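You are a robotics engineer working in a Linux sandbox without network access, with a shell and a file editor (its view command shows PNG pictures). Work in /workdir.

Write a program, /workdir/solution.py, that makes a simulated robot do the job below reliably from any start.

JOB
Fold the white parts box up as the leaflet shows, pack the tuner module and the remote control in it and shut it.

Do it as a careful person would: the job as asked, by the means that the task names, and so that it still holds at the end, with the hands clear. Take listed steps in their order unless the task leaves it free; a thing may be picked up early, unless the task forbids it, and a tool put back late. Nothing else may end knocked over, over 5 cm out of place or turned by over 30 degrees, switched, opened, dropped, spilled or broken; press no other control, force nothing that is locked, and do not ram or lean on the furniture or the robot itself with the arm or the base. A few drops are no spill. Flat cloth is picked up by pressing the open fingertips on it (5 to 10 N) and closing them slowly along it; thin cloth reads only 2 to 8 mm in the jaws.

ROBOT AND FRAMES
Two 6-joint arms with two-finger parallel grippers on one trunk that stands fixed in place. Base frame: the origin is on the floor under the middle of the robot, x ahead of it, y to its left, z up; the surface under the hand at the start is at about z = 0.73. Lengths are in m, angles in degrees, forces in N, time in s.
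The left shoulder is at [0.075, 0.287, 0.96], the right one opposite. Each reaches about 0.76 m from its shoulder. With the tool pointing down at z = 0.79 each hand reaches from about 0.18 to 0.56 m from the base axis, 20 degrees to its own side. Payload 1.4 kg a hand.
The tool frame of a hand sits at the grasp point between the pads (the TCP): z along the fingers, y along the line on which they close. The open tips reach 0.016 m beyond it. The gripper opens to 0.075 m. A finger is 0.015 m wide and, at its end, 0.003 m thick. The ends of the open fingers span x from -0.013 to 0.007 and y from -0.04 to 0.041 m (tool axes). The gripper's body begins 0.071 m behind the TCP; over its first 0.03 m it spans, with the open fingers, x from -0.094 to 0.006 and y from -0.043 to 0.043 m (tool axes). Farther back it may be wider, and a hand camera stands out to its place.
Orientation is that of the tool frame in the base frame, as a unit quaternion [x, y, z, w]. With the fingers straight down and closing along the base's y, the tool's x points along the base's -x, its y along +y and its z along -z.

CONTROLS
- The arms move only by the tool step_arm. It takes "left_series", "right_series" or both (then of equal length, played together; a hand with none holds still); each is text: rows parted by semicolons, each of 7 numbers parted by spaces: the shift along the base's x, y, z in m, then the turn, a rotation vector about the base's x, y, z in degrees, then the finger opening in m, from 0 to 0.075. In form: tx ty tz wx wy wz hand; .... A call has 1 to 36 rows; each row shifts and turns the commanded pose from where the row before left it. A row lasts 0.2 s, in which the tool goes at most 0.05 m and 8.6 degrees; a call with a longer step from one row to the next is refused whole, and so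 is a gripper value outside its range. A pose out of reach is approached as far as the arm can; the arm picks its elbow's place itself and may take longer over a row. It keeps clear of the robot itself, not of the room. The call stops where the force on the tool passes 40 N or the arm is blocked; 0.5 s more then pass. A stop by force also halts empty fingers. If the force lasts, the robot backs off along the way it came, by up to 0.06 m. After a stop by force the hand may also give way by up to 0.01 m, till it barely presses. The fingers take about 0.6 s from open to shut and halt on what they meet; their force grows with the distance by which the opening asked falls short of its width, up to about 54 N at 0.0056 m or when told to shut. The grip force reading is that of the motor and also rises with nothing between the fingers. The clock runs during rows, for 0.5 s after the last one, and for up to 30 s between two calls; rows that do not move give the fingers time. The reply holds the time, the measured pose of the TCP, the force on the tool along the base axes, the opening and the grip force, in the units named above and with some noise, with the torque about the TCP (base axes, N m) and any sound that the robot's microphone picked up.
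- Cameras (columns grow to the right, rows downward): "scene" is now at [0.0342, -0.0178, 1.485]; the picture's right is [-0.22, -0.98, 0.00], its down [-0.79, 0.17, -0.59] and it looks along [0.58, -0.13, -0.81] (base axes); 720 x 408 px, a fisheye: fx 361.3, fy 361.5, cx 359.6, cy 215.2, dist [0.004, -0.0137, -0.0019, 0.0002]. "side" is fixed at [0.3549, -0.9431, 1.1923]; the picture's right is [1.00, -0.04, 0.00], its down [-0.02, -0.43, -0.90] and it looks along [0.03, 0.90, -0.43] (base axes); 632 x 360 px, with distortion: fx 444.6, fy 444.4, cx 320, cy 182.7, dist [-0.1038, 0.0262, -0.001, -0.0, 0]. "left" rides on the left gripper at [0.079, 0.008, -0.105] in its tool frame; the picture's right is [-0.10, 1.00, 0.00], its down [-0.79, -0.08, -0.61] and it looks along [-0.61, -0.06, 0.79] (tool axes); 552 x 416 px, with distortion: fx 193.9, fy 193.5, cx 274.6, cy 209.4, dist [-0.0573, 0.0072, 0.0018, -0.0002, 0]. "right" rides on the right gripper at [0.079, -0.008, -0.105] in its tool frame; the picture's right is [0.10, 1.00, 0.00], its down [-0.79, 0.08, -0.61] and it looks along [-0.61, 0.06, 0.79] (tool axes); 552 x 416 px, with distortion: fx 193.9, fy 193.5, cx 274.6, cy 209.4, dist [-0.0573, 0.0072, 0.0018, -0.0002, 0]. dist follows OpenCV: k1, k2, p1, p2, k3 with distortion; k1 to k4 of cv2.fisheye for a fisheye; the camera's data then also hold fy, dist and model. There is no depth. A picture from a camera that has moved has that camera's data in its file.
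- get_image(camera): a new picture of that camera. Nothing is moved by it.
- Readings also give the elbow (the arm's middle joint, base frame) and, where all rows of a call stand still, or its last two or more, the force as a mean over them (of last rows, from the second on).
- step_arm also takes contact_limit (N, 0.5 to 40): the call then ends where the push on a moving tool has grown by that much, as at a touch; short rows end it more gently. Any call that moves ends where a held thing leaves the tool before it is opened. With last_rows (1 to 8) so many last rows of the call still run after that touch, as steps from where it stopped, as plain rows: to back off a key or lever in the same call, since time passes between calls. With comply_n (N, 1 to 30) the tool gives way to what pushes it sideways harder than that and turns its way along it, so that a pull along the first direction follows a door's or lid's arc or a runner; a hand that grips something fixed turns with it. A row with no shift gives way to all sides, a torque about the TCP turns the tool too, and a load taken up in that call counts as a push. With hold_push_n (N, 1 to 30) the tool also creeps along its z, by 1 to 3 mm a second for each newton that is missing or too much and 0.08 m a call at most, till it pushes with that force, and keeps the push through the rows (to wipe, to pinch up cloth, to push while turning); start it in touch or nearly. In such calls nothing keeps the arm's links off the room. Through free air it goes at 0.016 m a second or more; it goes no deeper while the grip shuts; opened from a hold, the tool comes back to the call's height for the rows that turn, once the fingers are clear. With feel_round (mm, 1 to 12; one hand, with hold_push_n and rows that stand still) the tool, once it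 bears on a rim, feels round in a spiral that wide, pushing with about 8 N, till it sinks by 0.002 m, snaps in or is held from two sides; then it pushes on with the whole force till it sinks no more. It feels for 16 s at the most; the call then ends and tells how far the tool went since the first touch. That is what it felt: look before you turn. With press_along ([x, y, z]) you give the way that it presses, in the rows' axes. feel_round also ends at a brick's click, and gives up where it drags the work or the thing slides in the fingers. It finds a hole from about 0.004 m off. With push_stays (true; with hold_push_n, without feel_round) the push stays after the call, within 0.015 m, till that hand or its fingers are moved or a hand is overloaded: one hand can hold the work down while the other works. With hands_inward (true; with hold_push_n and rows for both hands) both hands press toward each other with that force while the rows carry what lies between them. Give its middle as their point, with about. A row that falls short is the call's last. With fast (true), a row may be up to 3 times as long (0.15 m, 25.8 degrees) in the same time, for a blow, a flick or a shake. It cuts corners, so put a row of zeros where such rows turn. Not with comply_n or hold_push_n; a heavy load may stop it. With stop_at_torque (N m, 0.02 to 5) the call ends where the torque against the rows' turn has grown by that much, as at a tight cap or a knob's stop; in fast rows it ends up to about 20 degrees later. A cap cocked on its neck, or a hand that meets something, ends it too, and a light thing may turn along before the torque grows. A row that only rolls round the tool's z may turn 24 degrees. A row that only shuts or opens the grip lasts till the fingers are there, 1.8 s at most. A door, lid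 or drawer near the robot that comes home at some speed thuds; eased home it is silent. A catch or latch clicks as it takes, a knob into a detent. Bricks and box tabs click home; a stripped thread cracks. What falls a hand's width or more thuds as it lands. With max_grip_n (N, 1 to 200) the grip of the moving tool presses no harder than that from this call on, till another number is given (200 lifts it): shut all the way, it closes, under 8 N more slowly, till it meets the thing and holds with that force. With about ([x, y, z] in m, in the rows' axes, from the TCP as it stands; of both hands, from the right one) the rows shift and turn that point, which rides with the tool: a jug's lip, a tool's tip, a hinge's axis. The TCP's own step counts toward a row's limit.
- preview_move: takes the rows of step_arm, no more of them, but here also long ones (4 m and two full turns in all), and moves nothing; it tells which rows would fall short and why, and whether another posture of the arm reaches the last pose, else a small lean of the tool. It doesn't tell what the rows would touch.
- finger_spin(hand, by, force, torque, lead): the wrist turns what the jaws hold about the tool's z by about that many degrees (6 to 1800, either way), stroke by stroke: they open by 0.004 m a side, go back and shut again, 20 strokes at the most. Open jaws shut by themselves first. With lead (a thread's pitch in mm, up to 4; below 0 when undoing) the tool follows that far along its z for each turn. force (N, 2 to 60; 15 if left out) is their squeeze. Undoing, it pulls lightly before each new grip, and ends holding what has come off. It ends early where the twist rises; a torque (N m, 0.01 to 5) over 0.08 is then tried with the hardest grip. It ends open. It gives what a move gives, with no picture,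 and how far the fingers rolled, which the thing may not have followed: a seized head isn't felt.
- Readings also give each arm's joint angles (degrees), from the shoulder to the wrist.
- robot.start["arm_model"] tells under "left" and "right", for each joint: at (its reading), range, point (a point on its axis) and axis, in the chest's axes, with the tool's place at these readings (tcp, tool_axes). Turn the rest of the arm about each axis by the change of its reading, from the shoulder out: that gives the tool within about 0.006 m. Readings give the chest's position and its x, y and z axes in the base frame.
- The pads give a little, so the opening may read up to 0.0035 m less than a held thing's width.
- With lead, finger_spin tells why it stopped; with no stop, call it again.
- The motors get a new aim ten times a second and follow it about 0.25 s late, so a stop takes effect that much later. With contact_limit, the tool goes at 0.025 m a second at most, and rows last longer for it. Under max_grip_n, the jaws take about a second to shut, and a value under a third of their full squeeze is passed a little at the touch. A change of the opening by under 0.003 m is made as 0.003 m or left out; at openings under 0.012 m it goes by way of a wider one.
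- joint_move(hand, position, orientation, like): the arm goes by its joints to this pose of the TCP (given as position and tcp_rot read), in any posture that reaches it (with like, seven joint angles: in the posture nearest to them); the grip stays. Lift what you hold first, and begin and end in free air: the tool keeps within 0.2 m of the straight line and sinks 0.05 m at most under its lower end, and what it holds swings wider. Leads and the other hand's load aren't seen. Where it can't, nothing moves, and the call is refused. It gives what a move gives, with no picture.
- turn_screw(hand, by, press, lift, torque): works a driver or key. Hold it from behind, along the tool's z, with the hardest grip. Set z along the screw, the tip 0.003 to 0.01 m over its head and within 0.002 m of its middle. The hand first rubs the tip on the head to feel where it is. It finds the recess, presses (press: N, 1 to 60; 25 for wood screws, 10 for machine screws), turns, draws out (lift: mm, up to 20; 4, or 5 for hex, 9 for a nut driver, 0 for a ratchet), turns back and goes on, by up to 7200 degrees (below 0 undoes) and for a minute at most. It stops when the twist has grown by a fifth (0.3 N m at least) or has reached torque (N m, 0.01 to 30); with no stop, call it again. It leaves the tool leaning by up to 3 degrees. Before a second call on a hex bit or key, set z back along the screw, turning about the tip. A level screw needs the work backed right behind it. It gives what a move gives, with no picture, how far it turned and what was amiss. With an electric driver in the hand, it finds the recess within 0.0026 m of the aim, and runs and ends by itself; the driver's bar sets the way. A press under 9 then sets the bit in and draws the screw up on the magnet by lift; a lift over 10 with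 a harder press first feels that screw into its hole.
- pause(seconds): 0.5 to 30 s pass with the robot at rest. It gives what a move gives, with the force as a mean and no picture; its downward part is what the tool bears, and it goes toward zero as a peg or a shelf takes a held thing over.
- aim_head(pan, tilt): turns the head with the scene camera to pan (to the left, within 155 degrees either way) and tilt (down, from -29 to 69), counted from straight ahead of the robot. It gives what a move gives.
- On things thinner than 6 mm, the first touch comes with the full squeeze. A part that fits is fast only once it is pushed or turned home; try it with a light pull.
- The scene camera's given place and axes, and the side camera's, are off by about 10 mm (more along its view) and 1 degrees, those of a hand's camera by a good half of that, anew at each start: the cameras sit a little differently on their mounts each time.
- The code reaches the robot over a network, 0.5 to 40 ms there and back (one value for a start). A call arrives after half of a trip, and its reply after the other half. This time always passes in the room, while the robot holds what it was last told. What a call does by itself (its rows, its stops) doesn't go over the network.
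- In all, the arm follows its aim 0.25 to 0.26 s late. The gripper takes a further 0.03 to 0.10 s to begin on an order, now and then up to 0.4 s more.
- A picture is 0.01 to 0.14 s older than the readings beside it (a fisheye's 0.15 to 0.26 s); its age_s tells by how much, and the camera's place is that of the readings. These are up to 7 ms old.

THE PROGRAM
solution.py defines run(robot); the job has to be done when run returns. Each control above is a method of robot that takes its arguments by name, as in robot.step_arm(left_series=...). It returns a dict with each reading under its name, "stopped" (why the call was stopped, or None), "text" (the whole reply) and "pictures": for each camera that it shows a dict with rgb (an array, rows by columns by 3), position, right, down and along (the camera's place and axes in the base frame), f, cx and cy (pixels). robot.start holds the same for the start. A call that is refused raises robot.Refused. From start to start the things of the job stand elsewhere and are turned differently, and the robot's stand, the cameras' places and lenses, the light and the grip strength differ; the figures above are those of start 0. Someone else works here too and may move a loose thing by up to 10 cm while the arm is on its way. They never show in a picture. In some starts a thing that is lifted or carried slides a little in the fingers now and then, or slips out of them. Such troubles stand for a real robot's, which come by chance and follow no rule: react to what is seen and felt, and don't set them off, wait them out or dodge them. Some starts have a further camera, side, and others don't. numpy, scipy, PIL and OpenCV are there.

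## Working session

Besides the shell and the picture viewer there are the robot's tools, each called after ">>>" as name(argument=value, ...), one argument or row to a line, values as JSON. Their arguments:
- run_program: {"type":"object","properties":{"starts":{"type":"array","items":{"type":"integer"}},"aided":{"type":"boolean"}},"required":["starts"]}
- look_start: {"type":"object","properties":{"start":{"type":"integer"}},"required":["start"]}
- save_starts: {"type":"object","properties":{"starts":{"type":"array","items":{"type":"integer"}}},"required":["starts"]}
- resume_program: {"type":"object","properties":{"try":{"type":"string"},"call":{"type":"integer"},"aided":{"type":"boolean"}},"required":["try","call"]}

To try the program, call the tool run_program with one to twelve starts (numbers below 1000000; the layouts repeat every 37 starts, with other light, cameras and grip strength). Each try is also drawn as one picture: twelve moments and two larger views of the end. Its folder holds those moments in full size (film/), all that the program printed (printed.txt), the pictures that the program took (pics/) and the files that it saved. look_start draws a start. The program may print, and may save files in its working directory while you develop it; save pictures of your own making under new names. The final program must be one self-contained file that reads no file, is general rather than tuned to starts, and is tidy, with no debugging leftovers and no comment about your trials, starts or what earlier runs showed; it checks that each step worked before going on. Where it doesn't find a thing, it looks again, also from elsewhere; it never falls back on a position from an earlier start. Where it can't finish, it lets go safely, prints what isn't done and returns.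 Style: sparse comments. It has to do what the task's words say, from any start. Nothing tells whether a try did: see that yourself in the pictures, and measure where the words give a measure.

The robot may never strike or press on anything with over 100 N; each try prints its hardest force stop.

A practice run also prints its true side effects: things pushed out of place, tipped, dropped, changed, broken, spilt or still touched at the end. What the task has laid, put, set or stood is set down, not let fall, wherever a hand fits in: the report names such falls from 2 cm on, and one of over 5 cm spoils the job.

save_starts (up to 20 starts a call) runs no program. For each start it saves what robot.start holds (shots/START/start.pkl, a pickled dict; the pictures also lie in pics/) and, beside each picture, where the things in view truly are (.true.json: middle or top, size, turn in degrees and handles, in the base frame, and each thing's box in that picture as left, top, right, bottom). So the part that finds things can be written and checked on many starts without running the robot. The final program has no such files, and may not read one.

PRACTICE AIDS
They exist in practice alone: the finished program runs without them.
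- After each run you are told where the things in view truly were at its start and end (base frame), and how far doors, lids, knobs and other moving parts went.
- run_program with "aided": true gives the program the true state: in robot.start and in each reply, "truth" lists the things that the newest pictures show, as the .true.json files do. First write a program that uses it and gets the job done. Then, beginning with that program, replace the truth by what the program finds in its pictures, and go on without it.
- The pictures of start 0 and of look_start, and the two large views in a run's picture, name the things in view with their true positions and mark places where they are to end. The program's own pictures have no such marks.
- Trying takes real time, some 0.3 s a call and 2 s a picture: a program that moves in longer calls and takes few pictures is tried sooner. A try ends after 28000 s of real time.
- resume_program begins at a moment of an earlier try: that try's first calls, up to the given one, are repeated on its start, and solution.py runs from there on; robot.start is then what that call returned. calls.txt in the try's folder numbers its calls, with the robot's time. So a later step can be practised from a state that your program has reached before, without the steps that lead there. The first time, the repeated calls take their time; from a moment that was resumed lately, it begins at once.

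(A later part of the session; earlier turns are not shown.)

>>> run_program(
  starts=[7,26,17,27],
  aided=true,
)

```text
start 7: the program ran to its end; ended at 498 s after 274 calls; force stops 0; side effects: none; picture: runs/032_start7/film.png
truly, at the start (base frame, m): white parts box middle [0.389, 0.016, 0.731], turned 176.0 degrees; tuner module middle [0.52, 0.301, 0.738], turned 4.0 degrees; white parts box inside top [0.389, 0.014, 0.733], turned 176.0 degrees; remote control middle [0.381, -0.438, 0.738], turned 114.0 degrees; white parts box right front ear middle [0.271, 0.122, 0.731], turned to -0.0 degrees (shut 90.0, open 0.0); white parts box front wall middle [0.396, 0.116, 0.731], turned to -0.0 degrees (shut 90.0, open 0.0); white parts box right side middle [0.263, 0.025, 0.731], turned to -0.0 degrees (shut 90.0, open 0.0); white parts box wall top middle [0.398, 0.149, 0.731], turned to -0.0 degrees (shut 90.0, open 0.0); white parts box inner wall middle [0.401, 0.181, 0.731], turned to -0.0 degrees (shut 90.0, open 0.0); white parts box right lid wing middle [0.261, -0.175, 0.731], turned to 0.0 degrees (shut 90.0, open 0.0); white parts box right back ear middle [0.257, -0.072, 0.731], turned to 0.0 degrees (shut 90.0, open 0.0); white parts box lid middle [0.375, -0.18, 0.731], turned to -0.0 degrees (shut 90.0, open 0.0); white parts box back wall middle [0.381, -0.085, 0.731], turned to -0.0 degrees (shut 90.0, open 0.0); white parts box lid flap middle [0.368, -0.27, 0.731], turned to -0.0 degrees (shut 90.0, open 0.0); white parts box left front ear middle [0.521, 0.104, 0.731], turned to -0.0 degrees (shut 90.0, open 0.0); white parts box left side middle [0.514, 0.007, 0.731], turned to 0.0 degrees (shut 90.0, open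 0.0)
truly, at the end (base frame, m): white parts box middle [0.4, 0.015, 0.731], turned 172.0 degrees; tuner module middle [0.52, 0.301, 0.738], turned 4.0 degrees; white parts box inside top [0.4, 0.014, 0.733], turned 172.0 degrees; remote control middle [0.381, -0.438, 0.738], turned 114.0 degrees; white parts box lid flap middle [0.363, -0.269, 0.732], turned to 0.0 degrees (shut 90.0, open 0.0); white parts box right lid wing middle [0.261, -0.167, 0.732], turned to 0.4 degrees (shut 90.0, open 0.0); white parts box lid middle [0.375, -0.179, 0.732], turned to -0.1 degrees (shut 90.0, open 0.0); white parts box inner wall middle [0.414, 0.118, 0.813], turned to 8.4 degrees (shut 90.0, open 0.0); white parts box wall top middle [0.414, 0.121, 0.781], turned to 34.2 degrees (shut 90.0, open 0.0); white parts box right front ear middle [0.338, 0.097, 0.765], turned to 80.8 degrees (shut 90.0, open 0.0); green magnet ring middle [0.288, -0.586, 0.745], turned -78.0 degrees; white parts box left lid wing middle [0.487, -0.197, 0.732], turned to 0.1 degrees (shut 90.0, open 0.0); white parts box front wall middle [0.412, 0.104, 0.755], turned to 53.1 degrees (shut 90.0, open 0.0); spacer ring middle [0.388, -0.585, 0.745], turned -90.0 degrees; white parts box right back ear middle [0.318, -0.05, 0.765], turned to 75.7 degrees (shut 90.0, open 0.0); white parts box back wall middle [0.387, -0.085, 0.732], turned to 0.1 degrees (shut 90.0, open 0.0)
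truly, parts that move: white parts box right front ear turns from 90 (shut) to 0 (open) degrees: -0 at the start, -27.9 to 147.6 on the way, 80.8 at the end; white parts box front wall turns from 90 (shut) to 0 (open) degrees: -0 at the start, -0.2 to 94.6 on the way, 53.1 at the end; white parts box right side turns from 90 (shut) to 0 (open) degrees: -0 at the start, -0 to 146.9 on the way, 81 at the end; white parts box wall top turns from 90 (shut) to 0 (open) degrees: -0 at the start, -0.1 to 61.5 on the way, 34.2 at the end; white parts box inner wall turns from 90 (shut) to 0 (open) degrees: -0 at the start, -0 to 21.4 on the way, 8.4 at the end; white parts box right lid wing turns from 90 (shut) to 0 (open) degrees: 0 at the start, 0 to 0.5 on the way, 0.4 at the end; white parts box right back ear turns from 90 (shut) to 0 (open) degrees: 0 at the start, -27.9 to 144.9 on the way, 75.7 at the end; white parts box lid turns from 90 (shut) to 0 (open) degrees: -0 at the start, -0.3 to 0.1 on the way, -0.1 at the end

start 26: the program ran to its end; ended at 334 s after 172 calls; force stops 1, the hardest at 40 N; side effects: none; picture: runs/032_start26/film.png
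truly, at the start (base frame, m): white parts box middle [0.421, 0.024, 0.731], turned 170.0 degrees; tuner module middle [0.43, 0.408, 0.738], turned 99.0 degrees; white parts box inside top [0.42, 0.022, 0.733], turned 170.0 degrees; remote control middle [0.637, -0.319, 0.738], turned 6.0 degrees; white parts box right front ear middle [0.313, 0.141, 0.731], turned to -0.0 degrees (shut 90.0, open 0.0); white parts box wall top middle [0.443, 0.155, 0.731], turned to -0.0 degrees (shut 90.0, open 0.0); white parts box front wall middle [0.438, 0.124, 0.731], turned to -0.0 degrees (shut 90.0, open 0.0); white parts box inner wall middle [0.448, 0.187, 0.731], turned to -0.0 degrees (shut 90.0, open 0.0); white parts box right side middle [0.297, 0.045, 0.731], turned to -0.0 degrees (shut 90.0, open 0.0); green magnet ring middle [0.338, -0.536, 0.745], turned -78.0 degrees; white parts box left front ear middle [0.561, 0.099, 0.731], turned to -0.0 degrees (shut 90.0, open 0.0); white parts box right back ear middle [0.281, -0.051, 0.731], turned to 0.0 degrees (shut 90.0, open 0.0); blue magnet ring middle [0.338, -0.602, 0.745], turned -78.0 degrees; spacer ring middle [0.438, -0.535, 0.745], turned -90.0 degrees; white parts box back wall middle [0.404, -0.075, 0.731], turned to -0.0 degrees (shut 90.0, open 0.0); white parts box left side middle [0.545, 0.003, 0.731], turned to 0.0 degrees (shut 90.0, open 0.0)
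truly, at the end (base frame, m): white parts box middle [0.453, 0.02, 0.732], turned 167.0 degrees; tuner module middle [0.43, 0.408, 0.738], turned 99.0 degrees; white parts box inside top [0.453, 0.019, 0.733], turned 167.0 degrees; remote control middle [0.637, -0.319, 0.738], turned 6.0 degrees; white parts box lid flap middle [0.388, -0.259, 0.731], turned to 0.0 degrees (shut 90.0, open 0.0); green magnet ring middle [0.338, -0.536, 0.745], turned -78.0 degrees; white parts box right lid wing middle [0.297, -0.148, 0.732], turned to 0.1 degrees (shut 90.0, open 0.0); white parts box lid middle [0.409, -0.171, 0.732], turned to -0.0 degrees (shut 90.0, open 0.0); white parts box right front ear middle [0.386, 0.112, 0.771], turned to 79.5 degrees (shut 90.0, open 0.0); spacer ring middle [0.438, -0.535, 0.745], turned -90.0 degrees; white parts box inner wall middle [0.491, 0.18, 0.738], turned to 3.6 degrees (shut 90.0, open 0.0); white parts box left lid wing middle [0.519, -0.2, 0.732], turned to 0.0 degrees (shut 90.0, open 0.0); blue magnet ring middle [0.338, -0.602, 0.745], turned -78.0 degrees; white parts box wall top middle [0.484, 0.15, 0.732], turned to 7.3 degrees (shut 90.0, open 0.0); white parts box right side middle [0.345, 0.046, 0.757], turned to 60.0 degrees (shut 90.0, open 0.0); white parts box front wall middle [0.476, 0.118, 0.732], turned to 0.2 degrees (shut 90.0, open 0.0)
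truly, parts that move: white parts box right front ear turns from 90 (shut) to 0 (open) degrees: -0 at the start, -0.2 to 152.3 on the way, 79.5 at the end; white parts box wall top turns from 90 (shut) to 0 (open) degrees: -0 at the start, -0 to 20 on the way, 7.3 at the end; white parts box front wall turns from 90 (shut) to 0 (open) degrees: -0 at the start, -0.2 to 0.2 on the way, 0.2 at the end; white parts box inner wall turns from 90 (shut) to 0 (open) degrees: -0 at the start, -0 to 15.8 on the way, 3.6 at the end; white parts box right side turns from 90 (shut) to 0 (open) degrees: -0 at the start, -0 to 125.6 on the way, 60 at the end; white parts box left front ear turns from 90 (shut) to 0 (open) degrees: -0 at the start, -0 to 0.2 on the way, 0.1 at the end; white parts box right back ear turns from 90 (shut) to 0 (open) degrees: 0 at the start, -0.1 to 146 on the way, 72.9 at the end; white parts box back wall turns from 90 (shut) to 0 (open) degrees: -0 at the start, -0 to 0.1 on the way, 0 at the end

start 17: the program ran to its end; ended at 270 s after 171 calls; force stops 0; side effects: parts box right back ear is still touched; picture: runs/032_start17/film.png
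truly, at the start (base frame, m): white parts box middle [0.412, 0.085, 0.731], turned 162.0 degrees; tuner module middle [0.307, 0.477, 0.738], turned -76.0 degrees; white parts box inside top [0.411, 0.083, 0.733], turned 162.0 degrees; remote control middle [0.482, -0.312, 0.738], turned -85.0 degrees; white parts box right front ear middle [0.322, 0.216, 0.731], turned to -0.0 degrees (shut 90.0, open 0.0); white parts box right side middle [0.292, 0.123, 0.731], turned to -0.0 degrees (shut 90.0, open 0.0); white parts box front wall middle [0.443, 0.181, 0.731], turned to -0.0 degrees (shut 90.0, open 0.0); white parts box wall top middle [0.453, 0.212, 0.731], turned to -0.0 degrees (shut 90.0, open 0.0); white parts box inner wall middle [0.462, 0.242, 0.731], turned to -0.0 degrees (shut 90.0, open 0.0); green magnet ring middle [0.288, -0.486, 0.745], turned -78.0 degrees; spacer ring middle [0.388, -0.485, 0.745], turned -90.0 degrees; white parts box right back ear middle [0.263, 0.03, 0.731], turned to 0.0 degrees (shut 90.0, open 0.0); blue magnet ring middle [0.288, -0.552, 0.745], turned -78.0 degrees; red magnet ring middle [0.383, -0.55, 0.745], turned -105.0 degrees; white parts box back wall middle [0.381, -0.011, 0.731], turned to -0.0 degrees (shut 90.0, open 0.0); white parts box left front ear middle [0.561, 0.139, 0.731], turned to -0.0 degrees (shut 90.0, open 0.0)
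truly, at the end (base frame, m): white parts box middle [0.205, 0.08, 0.732], turned 172.0 degrees; tuner module middle [0.307, 0.477, 0.738], turned -76.0 degrees; white parts box inside top [0.205, 0.078, 0.733], turned 172.0 degrees; remote control middle [0.482, -0.312, 0.738], turned -85.0 degrees; white parts box inner wall middle [0.228, 0.243, 0.732], turned to 0.0 degrees (shut 90.0, open 0.0); green magnet ring middle [0.288, -0.486, 0.745], turned -78.0 degrees; spacer ring middle [0.388, -0.485, 0.745], turned -90.0 degrees; white parts box wall top middle [0.224, 0.212, 0.732], turned to 1.3 degrees (shut 90.0, open 0.0); white parts box left front ear middle [0.328, 0.161, 0.757], turned to -0.6 degrees (shut 90.0, open 0.0); white parts box front wall middle [0.219, 0.18, 0.732], turned to -0.0 degrees (shut 90.0, open 0.0); white parts box lid flap middle [0.165, -0.204, 0.732], turned to 0.3 degrees (shut 90.0, open 0.0); blue magnet ring middle [0.288, -0.552, 0.745], turned -78.0 degrees; white parts box left lid wing middle [0.29, -0.133, 0.732], turned to 0.3 degrees (shut 90.0, open 0.0); red magnet ring middle [0.383, -0.55, 0.745], turned -105.0 degrees; white parts box right front ear middle [0.118, 0.191, 0.76], turned to -0.1 degrees (shut 90.0, open 0.0); ring board middle [0.338, -0.585, 0.737], turned -90.0 degrees
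truly, parts that move: white parts box right front ear turns from 90 (shut) to 0 (open) degrees: -0 at the start, -0.1 to -0 on the way, -0.1 at the end; white parts box right side turns from 90 (shut) to 0 (open) degrees: -0 at the start, -0 to 125.4 on the way, 78.6 at the end; white parts box front wall turns from 90 (shut) to 0 (open) degrees: -0 at the start, -0.1 to 1.9 on the way, -0 at the end; white parts box wall top turns from 90 (shut) to 0 (open) degrees: -0 at the start, -0 to 1.6 on the way, 1.3 at the end; white parts box inner wall turns from 90 (shut) to 0 (open) degrees: -0 at the start, -0 to -0 on the way, 0 at the end; white parts box right back ear turns from 90 (shut) to 0 (open) degrees: 0 at the start, -0.1 to 4.9 on the way, 2.9 at the end; white parts box back wall turns from 90 (shut) to 0 (open) degrees: -0 at the start, -3.9 to 0.2 on the way, 0 at the end; white parts box left front ear turns from 90 (shut) to 0 (open) degrees: -0 at the start, -1 to 0.1 on the way, -0.6 at the end

start 27: the program ran to its end; ended at 564 s after 290 calls; force stops 0; side effects: none; picture: runs/032_start27/film.png
truly, at the start (base frame, m): white parts box middle [0.388, -0.074, 0.731], turned 3.0 degrees; tuner module middle [0.289, 0.336, 0.738], turned -168.0 degrees; white parts box inside top [0.388, -0.072, 0.733], turned 3.0 degrees; remote control middle [0.459, -0.367, 0.738], turned -158.0 degrees; white parts box lid middle [0.377, 0.122, 0.731], turned to -0.0 degrees (shut 90.0, open 0.0); white parts box left lid wing middle [0.263, 0.119, 0.731], turned to 0.0 degrees (shut 90.0, open 0.0); white parts box back wall middle [0.382, 0.027, 0.731], turned to -0.0 degrees (shut 90.0, open 0.0); white parts box left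 back ear middle [0.257, 0.017, 0.731], turned to 0.0 degrees (shut 90.0, open 0.0); white parts box lid flap middle [0.372, 0.213, 0.731], turned to -0.0 degrees (shut 90.0, open 0.0); white parts box left front ear middle [0.268, -0.178, 0.731], turned to -0.0 degrees (shut 90.0, open 0.0); white parts box left side middle [0.263, -0.081, 0.731], turned to 0.0 degrees (shut 90.0, open 0.0); white parts box right lid wing middle [0.491, 0.132, 0.731], turned to 0.0 degrees (shut 90.0, open 0.0); white parts box front wall middle [0.394, -0.174, 0.731], turned to -0.0 degrees (shut 90.0, open 0.0); white parts box wall top middle [0.395, -0.207, 0.731], turned to -0.0 degrees (shut 90.0, open 0.0); white parts box inner wall middle [0.397, -0.239, 0.731], turned to -0.0 degrees (shut 90.0, open 0.0); white parts box right back ear middle [0.508, 0.031, 0.731], turned to 0.0 degrees (shut 90.0, open 0.0)
truly, at the end (base frame, m): white parts box middle [0.343, -0.077, 0.731], turned -1.0 degrees; tuner module middle [0.289, 0.336, 0.738], turned -168.0 degrees; white parts box inside top [0.343, -0.075, 0.733], turned -1.0 degrees; remote control middle [0.459, -0.367, 0.738], turned -158.0 degrees; white parts box inner wall middle [0.342, -0.167, 0.82], turned to 1.5 degrees (shut 90.0, open 0.0); white parts box wall top middle [0.342, -0.171, 0.788], turned to 29.9 degrees (shut 90.0, open 0.0); white parts box lid flap middle [0.348, 0.211, 0.731], turned to 0.0 degrees (shut 90.0, open 0.0); white parts box front wall middle [0.342, -0.16, 0.758], turned to 66.1 degrees (shut 90.0, open 0.0); white parts box left front ear middle [0.216, -0.172, 0.732], turned to 0.0 degrees (shut 90.0, open 0.0); white parts box right front ear middle [0.421, -0.145, 0.769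], turned to 91.5 degrees (shut 90.0, open 0.0); white parts box lid middle [0.347, 0.12, 0.732], turned to -0.1 degrees (shut 90.0, open 0.0); white parts box left lid wing middle [0.233, 0.125, 0.732], turned to 0.2 degrees (shut 90.0, open 0.0); green magnet ring middle [0.288, -0.586, 0.745], turned -78.0 degrees; spacer ring middle [0.388, -0.585, 0.745], turned -90.0 degrees; white parts box right lid wing middle [0.461, 0.121, 0.732], turned to 0.1 degrees (shut 90.0, open 0.0); white parts box left side middle [0.218, -0.074, 0.732], turned to 0.1 degrees (shut 90.0, open 0.0)
truly, parts that move: white parts box lid turns from 90 (shut) to 0 (open) degrees: -0 at the start, -0.5 to 0.4 on the way, -0.1 at the end; white parts box left lid wing turns from 90 (shut) to 0 (open) degrees: 0 at the start, 0 to 0.3 on the way, 0.2 at the end; white parts box back wall turns from 90 (shut) to 0 (open) degrees: -0 at the start, -0 to 1.9 on the way, 0 at the end; white parts box left back ear turns from 90 (shut) to 0 (open) degrees: 0 at the start, 0 to 1.8 on the way, 0.1 at the end; white parts box lid flap turns from 90 (shut) to 0 (open) degrees: -0 at the start, -0 to -0 on the way, 0 at the end; white parts box left front ear turns from 90 (shut) to 0 (open) degrees: -0 at the start, -0 to 0.3 on the way, 0 at the end; white parts box left side turns from 90 (shut) to 0 (open) degrees: 0 at the start, 0 to 0.3 on the way, 0.1 at the end; white parts box right lid wing turns from 90 (shut) to 0 (open) degrees: 0 at the start, 0 to 0.2 on the way, 0.1 at the end
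```

```bash
cd /workdir; ls runs | tail -4; cat runs/*_start7/log.txt | tail -0; cut -c1-150 $(ls -d runs/*_start7 | tail -1)/log.txt
```

```text
032_start17
032_start26
032_start27
032_start7
2 FOLD right side right [0, 1, 25] 0.98 |
12 pinch from -0 inset 11 top 53 end 63 wait 2.0 | r tip 86 1 73 err -0 1 -2 F 1 2 6 g 75.0 | Rside 21
21 pinch from 21 inset 14 top 77 end 57 wait 2.0 | r tip 83 0 75 err 0 0 -0 F 1 1 4 g 75.0 | Rside 36 | box moved 4 -1 -1 tilt 0
30 pinch from 36 inset 20 top 149 end 14 wait 2.3 | r tip 36 1 75 err 0 1 0 F -0 -0 -1 g 74.6 | Rside 72
40 pinch from 72 inset 48 top 155 end 25 wait 8.7 | r tip 8 1 76 err -1 1 1 F 0 0 -0 g 75.0 | RFear -11 Rside 87 RBear -11
   42 VISION right True 0.71 1.3 -0.1 0.1 {'RFear': '0/-11', 'RBear': '0/-11'}
49 pinch from 87 inset 49 top 155 end 25 wait 1.3 | r tip 6 1 75 err -1 1 -0 F 0 -0 -0 g 73.1 |
   57 >> ['stopped in row 16 (right hand): the held thing left the tool; the commanded pose is now the measured one']
59 pinch from 87 inset 49 top 155 end 25 wait 1.3 | r tip -1 -0 65 err -8 -0 -10 F 6 3 9 g 74.7 | Rside 89 | box moved 22 -3 -2 tilt 0
61 FOLD left side right [-45, -1, 25] 1.12 |
71 pinch from -0 inset 11 top 53 end 63 wait 2.0 | r tip -84 47 71 err 1 2 -4 F -0 1 3 g 75.0 | Rside 87 Lside 23
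80 pinch from 22 inset 14 top 79 end 56 wait 2.0 | r tip -81 46 66 err 2 1 -9 F -1 1 4 g 74.9 | Lside 37 | box moved -4 0 -1 tilt 0
90 pinch from 36 inset 20 top 149 end 14 wait 2.3 | r tip -35 44 71 err 1 -1 -4 F -0 0 1 g 74.9 | Lside 70
   98 >> ['stopped in row 36 (right hand): the arm was blocked; the commanded pose is now the measured one']
100 pinch from 70 inset 46 top 155 end 24 wait 9.4 | r tip -4 49 66 err 6 4 -9 F -1 -0 0 g 74.7 | LFear -8 Lside 84 LBear -8 | box moved -14 3 1 tilt 
   102 VISION right True 0.63 7.5 -1.6 -0.2 {'LFear': '-0/-8', 'LBear': '0/-8'}
110 pinch from 84 inset 49 top 155 end 25 wait 3.1 | r tip -6 45 73 err 1 0 -2 F -0 -0 -0 g 73.7 |
120 pinch from 84 inset 49 top 155 end 25 wait 3.0 | r tip -6 44 71 err 1 -1 -4 F -0 0 0 g 73.2 | Lside 86
129 pinch from 85 inset 49 top 155 end 25 wait 2.2 | r tip -6 44 74 err 1 -1 -1 F -0 -0 -0 g 73.5 | LFear -9 LBear -9
138 pinch from 85 inset 49 top 155 end 25 wait 2.2 | r tip -5 45 73 err 2 0 -2 F -0 0 0 g 73.8 |
147 pinch from 86 inset 49 top 155 end 25 wait 2.1 | r tip -6 46 73 err 1 1 -2 F 0 -0 -1 g 75.0 |
149 EAR right front ear left (1, 30, 3, 0) ((0, 50, 3.0), np.float64(-50.0), 10, 0) 1 |
157 cracked | l tip 58 -85 21 err -1 1 0 F -1 2 -1 g 45.0 | RFear 68 Rside 79 | box moved 3 -2 -1 tilt 0
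159 top, wait 0.0 | l tip 77 -36 23 err -0 -4 -1 F -0 3 -3 g 27.0 | RFear 148
160 up | l tip 33 -94 84 err 2 -0 -1 F 1 -1 2 g 56.9 | RFear 78
164 EAR left front ear left (1, 15, 3, 0) ((0, 100, 3.0), np.float64(-90.0), 10, 45) 1 |
172 cracked | l tip -55 -83 18 err 4 3 -3 F 1 1 1 g 45.0 | back 2 LFear 72 Lside 80 | box moved 0 0 0 tilt 2
174 top, wait 0.0 | l tip -76 -36 24 err 1 -3 -0 F 0 1 -1 g 26.9 | back 0 LFear 146 Lside 82
175 up | l tip -30 -93 82 err 1 0 -3 F -0 0 0 g 56.9 | LFear 76
178 top, wait 3.5 | l tip -75 -34 25 err 1 -1 1 F 0 1 -2 g 26.7 | LFear 147
180 up | l tip -30 -95 82 err 1 -2 -3 F -0 1 -1 g 56.6 | LFear 85
184 EAR right back ear right (-1, 30, 3, 0) ((0, -50, 3.0), np.float64(90.0), 10, 45) 1 |
193 cracked | r tip 57 83 22 err -2 -3 1 F -0 -2 -2 g 45.0 | Rside 92 RBear 76
195 top, wait 0.0 | r tip 78 38 21 err 1 5 -3 F -0 -1 -2 g 27.0 | Rside 82 RBear 145
196 up | r tip 33 97 84 err 2 3 -1 F 0 -0 1 g 57.1 | Rside 78 RBear 76
200 EAR left back ear right (-1, 30, 3, 0) ((0, -50, 3.0), np.float64(130.0), 10, -90) 1 |
208 cracked | r tip -56 85 18 err 3 -2 -3 F 1 -1 2 g 45.0 | Lside 90 LBear 73
210 top, wait 0.0 | r tip -76 37 24 err 1 5 0 F 0 -1 -2 g 27.0 | Lside 80 LBear 144
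211 up | r tip -30 96 84 err 1 2 -1 F 0 -1 -1 g 56.9 | Lside 77 LBear 76
215 FOLD top left [0, 1, 25] 1.19 |
227 pinch from -0 inset 6 top 30 end 66 wait 12.0 | l tip 1 -125 74 err 1 -1 -1 F 1 -1 4 g 74.9 | top 6 inner 2
237 pinch from 7 inset 6 top 38 end 65 wait 6.7 | l tip 1 -124 74 err 1 -0 -1 F 2 -1 5 g 75.0 | top 8
241 ROLL left (0, 1, 0) ((0, 50, 3.0), np.float64(-90.0), 25, 45) 1 |
249 entry | l tip 2 -207 6 err 2 -1 -0 F 0 2 -1 g 0.0 |
251 15 23 46 40 0 2 0 | l tip 2 -174 50 err 2 -3 3 F -0 4 0 g 0.0 | front 10 top 19 inner 13
253 45 26 43 35 0 2 0 | l tip 1 -130 92 err 1 1 4 F 0 3 -1 g 0.0 | front 38 top 24 inner 16
255 70 29 42 28 0 3 0 | l tip 1 -81 107 err 1 6 3 F 0 2 -1 g 0.0 | RFear 84 front 70 top 20 inner 13
257 90 31 42 22 0 4 0 | l tip 3 -42 103 err 3 8 -0 F -0 2 -2 g 0.0 | RFear 95 front 91 LFear 95
259 90 75 40 20 45 5 2 | l tip 1 -18 82 err 1 11 6 F -0 1 -6 g 45.2 | RFear 106 front 93 top 43 inner 21 LFear 106
261 90 100 38 20 50 6 3 | l tip 0 -17 82 err 0 12 23 F -2 2 -12 g 50.4 | top 47 inner 18
263 90 130 38 12 42 4 5 | l tip 1 -18 74 err 1 17 35 F -1 4 -15 g 43.2 | RFear 110 top 52 LFear 110 Lside 79
265 90 160 40 3 24 1 6 | l tip 0 -29 66 err 0 20 42 F -2 6 -17 g 23.3 | RFear 120 top 56 inner 20 LFear 120
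267 90 180 42 0 8 0 6 | l tip -0 -32 64 err -0 32 47 F -2 4 -18 g 8.8 | Rside 80
269 squeezed | l tip -1 -31 64 err -1 32 46 F -2 4 -19 g 0.0 | top 60 LFear 122 Lside 81
270 open | l tip -1 -66 90 err -1 4 2 F -0 -1 2 g 30.0 | RFear 85 front 69 inner 16 LFear 85
```

```bash
cd /workdir && ls && wc -l src/*.py && cat src/b_box.py
```

```text
dev
exp
pics
runs
shots
solution.py
src
start0
tools
view
  158 src/a_arm.py
  120 src/b_box.py
  288 src/c_see.py
  203 src/d_rig.py
   94 src/e_plan.py
  131 src/f_fold.py
  151 src/g_walls.py
   53 src/h_pack.py
   82 src/i_lid.py
   92 src/z_debug.py
 1372 total


# ---------------------------------------------------------------- the box

CARD = 3.0


def cut_blank():
    """For each panel: its parent, a point on its crease, the crease's axis and its outline when flat."""
    panels = {}

    def add(name, parent, pivot, axis, corners):
        c = np.array(corners, float)
        if np.sum(c[:, 0] * np.roll(c[:, 1], -1) - c[:, 1] * np.roll(c[:, 0], -1)) < 0:
            c = c[::-1]
        panels[name] = (parent, vec(*pivot, CARD / 2), axis, c)

    def both(half):
        return half + [(-x, y) for x, y in half[::-1]]

    add('base', None, (0, 0), X, both([(96.5, -71.5), (96.5, 71.5)]))
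    add('front', 'base', (0, -71.5), -X, both([(96.5, -129.6), (96.5, -71.5)]))
    add('top', 'front', (0, -129.6), -X, both([(94, -136.4), (94, -129.6)]))
    add('inner', 'top', (0, -136.4), -X,
        both([(37, -193), (37, -195.7), (68, -195.7), (68, -193), (91.1, -193), (94, -136.4)]))
    add('back', 'base', (0, 71.5), X, both([(96.5, 71.5), (96.5, 129.7)]))
    add('lid', 'back', (0, 129.7), X, both([(92, 129.7), (92, 262.6)]))
    add('flap', 'lid', (0, 262.6), X, both([(87.6, 262.6), (75.6, 312.2)]))
    ear = np.array([(99.2, 68.3), (152.8, 68.3), (152.8, 108), (142.6, 128.4), (99.2, 128.4)])
    wing = np.array([(92, 134.3), (106, 140.1), (116.4, 148.8), (130, 167.2), (142.1, 190.9), (142.1, 236.4),
                     (92, 256.4)])
    side = np.array([(96.5, -68.3), (154.7, -68.3), (154.7, 68.3), (96.5, 68.3)])
    for s, tag in ((1, 'right '), (-1, 'left ')):
        add(tag + 'side', 'base', (s * 96.5, 0), -Y * s, side * (s, 1))
        add(tag + 'front ear', tag + 'side', (s * 126, -68.3), -X, ear * (s, -1))
        add(tag + 'back ear', tag + 'side', (s * 126, 68.3), X, ear * (s, 1))
        add(tag + 'wing', 'lid', (s * 92, 213), -Y * s, wing * (s, 1))
    return panels


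PANELS = cut_blank()
NAMES = list(PANELS)


def family(name):
    """A panel and all that hang on it."""
    found = [name]
    for child, (parent, *_) in PANELS.items():
        if parent in found:
            found.append(child)
    return found


def within(corners, points):
    (x0, y0), (x1, y1) = corners.T[:, :, None], np.roll(corners, -1, 0).T[:, :, None]
    x, y = points[:, 0], points[:, 1]
    return (((y0 > y) != (y1 > y)) & (x < x0 + (x1 - x0) * (y - y0) / (y1 - y0 + 1e-9))).sum(0) % 2 == 1


def sample_blank():
    rim, fill = [], []
    grid = np.array(list(itertools.product(range(-160, 161, 10), range(-200, 320, 10))), float)
    for k, (*_, corners) in enumerate(PANELS.values()):
        fill += [(*p, CARD / 2, k) for p in grid[within(corners, grid)]]
        for a, b in zip(corners, np.roll(corners, -1, 0)):
            count = round(norm(b - a) / 6)
            out = np.cross((*(b - a), 0), Z) / norm(b - a)
            rim += [(*(a + (b - a) * (i + 0.5) / count), CARD / 2, *out, k) for i in range(count)]
    rim = np.array(rim)
    cut = ~np.any([within(panel[3], rim[:, :3] + rim[:, 3:6]) for panel in PANELS.values()], 0)
    fill = np.r_[fill, rim[:, [0, 1, 2, 6]]]
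    return rim[:, :3], rim[:, 3:6], rim[:, 6].astype(int), cut, fill[:, :3], fill[:, 3].astype(int)


RIM, RIM_OUT, RIM_PANEL, RIM_CUT, FILL, FILL_PANEL = sample_blank()
HANGS = np.array([[child in family(name) for name in NAMES[1:]] for child in NAMES])


class Shape:
    """The box at some place in the base frame, with its creases at some angles."""

    def __init__(self, x, y, yaw, angles):
        self.origin, self.yaw, self.axes, self.angles = vec(x, y, TABLE), yaw, rot(Z * yaw), dict(angles)
        R, t = [self.axes], [self.origin]
        for name in NAMES[1:]:
            parent, pivot, axis, _ = PANELS[name]
            k, turn = NAMES.index(parent), rot(axis * angles.get(name, 0.0))
            R.append(R[k] @ turn)
            t.append(R[k] @ (pivot - turn @ pivot) + t[k])
        self.R, self.t = np.array(R), np.array(t)

    def folded(self, angles):
        return Shape(*self.origin[:2], self.yaw, {**self.angles, **angles})

    def point(self, x, y, z=0.0):
        return self.origin + self.axes @ (x, y, z)

    def way(self, x, y, z=0.0):
        return self.axes @ (x, y, z)

    def on(self, panel, points):
        return np.einsum('...ij,...j->...i', self.R[panel], points) + self.t[panel]

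    def cloud(self, without=()):
        keep = ~np.isin(FILL_PANEL, [NAMES.index(name) for name in without])
        return self.on(FILL_PANEL[keep], FILL[keep])

    def standing(self, without=()):
        points = self.cloud(without)
        return points[points[:, 2] > TABLE + 6]

    def hits(self, eye, rays):
        """For each panel and ray, how far the ray goes to meet it."""
        far = np.full((len(NAMES), len(rays)), np.inf)
        for k, name in enumerate(NAMES):
            e, d = (eye - self.t[k]) @ self.R[k], rays @ self.R[k]
            t = (CARD / 2 - e[2]) / (d[:, 2] + 1e-12)
            hit = (t > 0) & within(PANELS[name][3], e + d * t[:, None])
            far[k, hit] = t[hit]
        return far
```

```bash
cd /workdir && cat src/a_arm.py src/d_rig.py
```

```text
"""Folds the parts box, packs the tuner module and the remote control in it and shuts it.

Lengths are in mm, angles in degrees, forces in N. The box frame has its origin under the middle
of the base, X toward the right side, Y toward the lid and Z up.
"""
import copy
import itertools

import cv2
import numpy as np
from numpy.linalg import norm
from scipy.ndimage import map_coordinates
from scipy.optimize import least_squares
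from scipy.spatial.distance import cdist
from scipy.spatial.transform import Rotation

HANDS = ('left', 'right')
TABLE = 730.0
X, Y, Z = np.eye(3)
ZERO = np.zeros(3)


class Trouble(Exception):
    pass


def vec(*v):
    return np.array(v, float)


def sin(a):
    return np.sin(np.radians(a))


def cos(a):
    return np.cos(np.radians(a))


def rot(v):
    return cv2.Rodrigues(np.radians(v))[0]


def rotvec(R):
    return Rotation.from_matrix(R).as_rotvec(degrees=True)


def azimuth(v):
    return np.degrees(np.arctan2(v[1], v[0]))


def wrap(a):
    return (a + 180) % 360 - 180


def dot(a, b):
    return (a * b).sum(-1)


def other(hand):
    return HANDS[hand == 'left']


# ---------------------------------------------------------------- arms

LOW = vec(-148, -88, 2, -88, 2, -118)
HIGH = vec(173, 118, 175, 88, 178, 118)
STIFFNESS = np.radians(vec(80, 80, 80, 10, 10, 10)) * 1000
FRICTION = vec(0.27, 0.78, 0.5, 0.33, 0.43, 0.42)
DOWN = np.diag([-1.0, 1, -1])
OPEN = 75.0
TIP = vec(0, 0, 15)


def chain(hand, q):
    """Points on the six joint axes, the axes, and the pose of the tool."""
    s = 1 if hand == 'right' else -1
    root = vec(60, -s * 300, 960)
    R = rot(Z * s * q[0])
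    pitch = R[:, 1]
    points = [root, root + R @ (20, 0, 0)]
    for turn, link in zip(q[1:4], ((0, 0, 264), (-60, 0, 245), (0, 0, 74))):
        R = R @ rot(Y * turn)
        points.append(points[-1] + R @ link)
    sway = R[:, 0] * s
    R = R @ rot(X * s * (q[4] - 90)) @ rot(Z * s * q[5])
    axes = [Z * s, pitch, pitch, pitch, sway, R[:, 2] * s]
    return np.array(points + points[-1:]), np.array(axes), points[-1] + R @ (44, 0, 166), R


def forward(hand, q):
    return chain(hand, q)[2:]


def inverse(hand, p, R):
    s = 1 if hand == 'right' else -1
    cross = p - R @ (44, 0, 166) - (60, -s * 300, 960)
    yaw = azimuth(cross)
    L = rot(-Z * yaw) @ R
    pitch = azimuth((L[2, 2], L[0, 2])) % 360
    out, up = np.hypot(*cross[:2]) - 20 - 74 * sin(pitch), cross[2] - 74 * cos(pitch)
    fore = np.hypot(245, 60)
    c = (out ** 2 + up ** 2 - 264 ** 2 - fore ** 2) / (2 * 264 * fore)
    if abs(c) > 1:
        return None
    bend = np.degrees(np.arccos(c))
    shoulder = azimuth((up, out)) - azimuth((264 + fore * c, fore * sin(bend)))
    elbow = bend + azimuth((245, 60))
    sway = np.degrees(np.arcsin(np.clip(-L[1, 2], -1, 1)))
    return vec(s * yaw, shoulder, elbow, pitch - shoulder - elbow, 90 + s * sway, s * azimuth((L[1, 1], L[1, 0])))


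def jacobian(hand, q, tip=ZERO):
    points, axes, p, R = chain(hand, q)
    return np.c_[np.cross(axes, p + R @ tip - points), axes].T


def hand_shape():
    """Balls that cover a gripper: place, radius, and which finger they ride on. The camera comes last."""
    balls = []
    for z, r, xs in ((11, 4, (2, -2)), (3, 5, (1, -7)), (-8, 7, (0, -10, -17)), (-22, 9, (-2, -16, -29)),
                     (-40, 11, (-4, -24, -44)), (-58, 13, (-7, -30, -55, -78))):
        balls += [(x, s * r * 0.8, z, r, s) for x in xs for s in (1, -1)]
    balls += [(x, y, -76, 14, 0) for x in (-8, -44, -80) for y in (-32, 0, 32)]
    balls += [(-44, 0, z, 35, 0) for z in (-105, -135, -165)] + [(-86, 0, -98, 17, 0)]
    balls += [(x, 0, -122, 10, 0) for x in (5, 25, 45, 65)] + [(88, 0, -119, 24, 0)]
    return np.array(balls, float)


HAND = hand_shape()
BARE = len(HAND) - 5


def hand_balls(p, R, opening):
    return np.c_[p + (HAND[:, :3] + np.outer(HAND[:, 4], Y * opening / 2)) @ R.T, HAND[:, 3]]


def arm_balls(hand, q, opening):
    """The hand, then five balls on the upper arm, then the forearm and the wrist."""
    (_, shoulder, elbow, wrist, cross, _), axes, p, R = chain(hand, q)
    u = np.linspace(0, 1, 7)[:, None]
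    root = elbow + rot(axes[1] * (q[1] + q[2])) @ (np.cross(axes[1], Z) * -60 + Z * 30)
    motor = cross - np.outer((40, 68), axes[4] * axes[0][2])
    links = np.r_[shoulder + (elbow - shoulder) * u[2:], root + (wrist - root) * u, motor]
    return np.r_[hand_balls(p, R, opening), np.c_[links, [38] * 5 + [36] * 6 + [45, 35, 38]]]


def gap(a, b):
    return (cdist(a[:, :3], b[:, :3]) - a[:, 3:] - b[:, 3]).min()


def chest_gap(balls):
    ahead, off = balls[:, 0] - 180, np.maximum(820 - balls[:, 2], balls[:, 2] - 890)
    return (np.hypot(np.maximum(ahead, 0), np.maximum(off, 0)) - balls[:, 3]).min()


def attitude(camera, toward=0, tilt=0):
    """Fingers down, the camera's side toward one azimuth and the hand's top tilted toward another."""
    return rot(rot(Z * toward) @ Y * tilt) @ rot(Z * (camera + 180)) @ DOWN


# ---------------------------------------------------------------- moving

class Way:
    """The pose of a point that rides on the tool, the opening, and the force and torque to exert there."""

    def __init__(self, p, R, tip=ZERO, opening=OPEN, force=ZERO, torque=ZERO):
        self.p, self.R, self.tip, self.opening, self.force, self.torque = p, R, tip, opening, force, torque

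    def but(self, **changes):
        return Way(**{**vars(self), **changes})

    def moved(self, shift):
        return self.but(p=self.p + shift)

    def at(self, tip):
        shift = self.R @ (tip - self.tip)
        return self.but(p=self.p + shift, tip=tip, torque=self.torque - np.cross(shift, self.force))


def line(a, b, count=None):
    a = a.at(b.tip)
    turn = rotvec(b.R @ a.R.T)
    count = count or int(max(norm(b.p - a.p) / 30, norm(turn) / 7, norm(b.force - a.force) / 4)) + 1
    return [b.but(p=a.p + (b.p - a.p) * t, R=rot(turn * t) @ a.R, force=a.force + (b.force - a.force) * t,
                  torque=a.torque + (b.torque - a.torque) * t) for t in np.arange(1, count + 1) / count]


def through(*ways):
    return [way for a, b in zip(ways, ways[1:]) for way in line(a, b)]


def raised(hand, q, height):
    """The posture with the wrist lifted till the hand is above this height."""
    q, pitch = q.copy(), q[1:4].sum()
    for _ in range(8):
        points, axes, p, R = chain(hand, q)
        balls = hand_balls(p, R, OPEN)
        short = np.clip(height - (balls[:, 2] - balls[:, 3]).min(), 0, 40)
        if short < 1:
            break
        moves = np.radians(np.cross(axes[1], points[3] - points[1:3]))
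        q[1:3] += np.linalg.solve([moves @ np.cross(axes[1], Z), moves[:, 2]], [0, short])
        q[2] = max(q[2], 25)
        q[3] = np.clip(pitch - q[1] - q[2], LOW[3] + 4, HIGH[3] - 4)
    return q


class Arm:
    """The joints are springs with friction, so each command lies beyond its aim by the load and the friction."""

    def __init__(self, hand, belief, reply):
        self.hand, self.belief = hand, belief
        self.read(reply)
        self.command, self.way = self.pose, Way(*self.pose)
        self.park = inverse(hand, vec(300, 340 if hand == 'left' else -340, 940), DOWN)

    def read(self, reply):
        self.pose = (vec(*reply[self.hand + '_position']) * 1000,
                     Rotation.from_quat(reply[self.hand + '_tcp_rot']).as_matrix())
        self.q, self.width = inverse(self.hand, *self.pose), reply[self.hand + '_grip_width'] * 1000

    @property
    def error(self):
        return self.belief.x[SLOTS[self.hand]]

    def here(self):
        return Way(*forward(self.hand, self.q + self.error), opening=self.way.opening).at(self.way.tip)

    def balls(self):
        return arm_balls(self.hand, self.q + self.error, self.width)

    def joints(self, way):
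        q = inverse(self.hand, way.p - way.R @ way.tip, way.R)
        return None if q is None else q - self.error

    def strain(self, q, way):
        if not (way.force.any() or way.torque.any()):
            return 0
        return jacobian(self.hand, q, way.tip).T @ np.r_[way.force, way.torque] / STIFFNESS

    def commands(self, ways):
        last, drag = self.q, np.clip((inverse(self.hand, *self.command) - self.q) / FRICTION, -1, 1)
        for way in ways:
            q = self.joints(way)
            if q is None or (q < LOW).any() or (q > HIGH).any():
                raise Trouble(f'the {self.hand} hand does not reach its aim')
            last, drag = q, np.clip(drag + (q - last) / 0.1, -1, 1)
            yield forward(self.hand, np.clip(q + FRICTION * drag + self.strain(q, way), LOW + 0.5, HIGH - 0.5))

    def route(self, goal, height):
        """Up, across by the joints, and down."""
        first, last = self.q + self.error, self.joints(goal) + self.error
        a, b = raised(self.hand, first, height), raised(self.hand, last, height)
        across = [raised(self.hand, q, height) for q in np.linspace(a, b, int(abs(b - a).max() / 3) + 2)[1:]]
        ways = [self.here().at(ZERO)]
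        for k, q in enumerate([*np.linspace(first, a, 8), *across, *np.linspace(b, last, 8)]):
            way = Way(*forward(self.hand, q), opening=self.way.opening if k < 8 else goal.opening)
            if norm(way.p - ways[-1].p) > 24 or norm(rotvec(way.R @ ways[-1].R.T)) > 4.5:
                ways.append(way)
        return ways[1:] + [goal]


class Rig:
    def __init__(self, robot):
        self.robot, self.reply = robot, robot.start
        self.belief = Belief({hand: fit_mount(robot.start['pictures'][hand], hand) for hand in HANDS})
        self.arms = {hand: Arm(hand, self.belief, robot.start) for hand in HANDS}

    @property
    def box(self):
        return self.belief.shape()

    def call(self, control, **arguments):
        try:
            reply = getattr(self.robot, control)(**arguments)
        except self.robot.Refused as refusal:
            raise Trouble(f'{control} was refused: {refusal}') from None
        if 'left_position' in reply:
            self.reply = reply
            for arm in self.arms.values():
                arm.read(reply)
        return reply

    def attempt(self, paths, **options):
        """Plays the ways of one or both hands. Returns why they were cut short, if they were."""
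        count = max(map(len, paths.values()))
        paths = {hand: list(ways) + [ways[-1]] * (count - len(ways)) for hand, ways in paths.items()}
        poses = {hand: [self.arms[hand].command, *self.arms[hand].commands(ways)] for hand, ways in paths.items()}
        rows, stop = {hand: [] for hand in paths}, None
        for k in range(count):
            steps = {hand: (p[k + 1][0] - p[k][0], rotvec(p[k + 1][1] @ p[k][1].T)) for hand, p in poses.items()}
            parts = int(max(max(norm(shift) / 48, norm(turn) / 8.4) for shift, turn in steps.values())) + 1
            for hand, (shift, turn) in steps.items():
                row = *shift / parts / 1000, *turn / parts, np.clip(paths[hand][k].opening, 0, OPEN) / 1000
                rows[hand] += [' '.join(f'{v:.6f}' for v in row)] * parts
        for i in range(0, max(map(len, rows.values())), 36):
            reply = self.call('step_arm', **{hand + '_series': ';'.join(rows[hand][i:i + 36]) for hand in rows}, **options)
            stop = reply['stopped'] or 'out of reach' in reply['text'] and 'out of reach'
            if stop:
                break
        for hand in paths:
            arm = self.arms[hand]
            arm.command, arm.way = poses[hand][-1], paths[hand][-1]
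            if stop:
                arm.command, arm.way = arm.pose, arm.here().but(opening=arm.width)
        return stop

    def play(self, paths, **options):
        stop = self.attempt(paths, **options)
        if stop:
            raise Trouble(f'a move was cut short: {stop}')

    def go(self, hand, *ways, **options):
        self.play({hand: through(self.arms[hand].way, *ways)}, **options)

    def rest(self, hand):
        """Ties the command to the pose that the arm has, as rows only ever add to it."""
        arm = self.arms[hand]
        p, R = arm.pose
        self.call('joint_move', hand=hand, position=list(p / 1000), orientation=list(Rotation.from_matrix(R).as_quat()),
                  like=list(self.reply[hand + '_joint angles']))
        arm.command, arm.way = (p, R), arm.here()

    def travel(self, goals):
        """Takes hands over the box to these ways, or to their parking places where there is none."""
        height, paths = max(self.box.cloud()[:, 2].max(), TABLE + 55) + 30, {}
        for hand, goal in goals.items():
            arm = self.arms[hand]
            goal = goal or Way(*forward(hand, arm.park + arm.error))
            if abs(arm.joints(goal) - arm.q).max() > 2 or abs(goal.opening - arm.way.opening) > 1:
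                paths[hand] = arm.route(goal, height)
        if paths:
            self.play(paths)

    def park(self, *hands):
        self.travel(dict.fromkeys(hands or HANDS))

    def picture(self, name):
        return Camera(self.call('get_image', camera=name)['pictures'][name])

    def blockers(self, name):
        return np.concatenate([np.delete(arm.balls(), np.s_[BARE:len(HAND)], 0) if hand == name
                               else arm.balls() * (1, 1, 1, 1.2) for hand, arm in self.arms.items()])

    def glance(self, name, **options):
        q = self.arms[name].q if name in HANDS else None
        found = self.belief.update(name, self.picture(name), q, self.blockers(name), **options)
        for arm in self.arms.values():
            if not arm.way.force.any():
                arm.way = arm.here()
        return found

    def look(self, hand):
        """Brings the belief up to date by the camera of a hand that is in free air."""
        self.rest(hand)
        if not self.glance(hand):
            raise Trouble('the box is not where it was')

    def approach(self, hand, way):
        self.travel({hand: way})
        self.look(hand)
```

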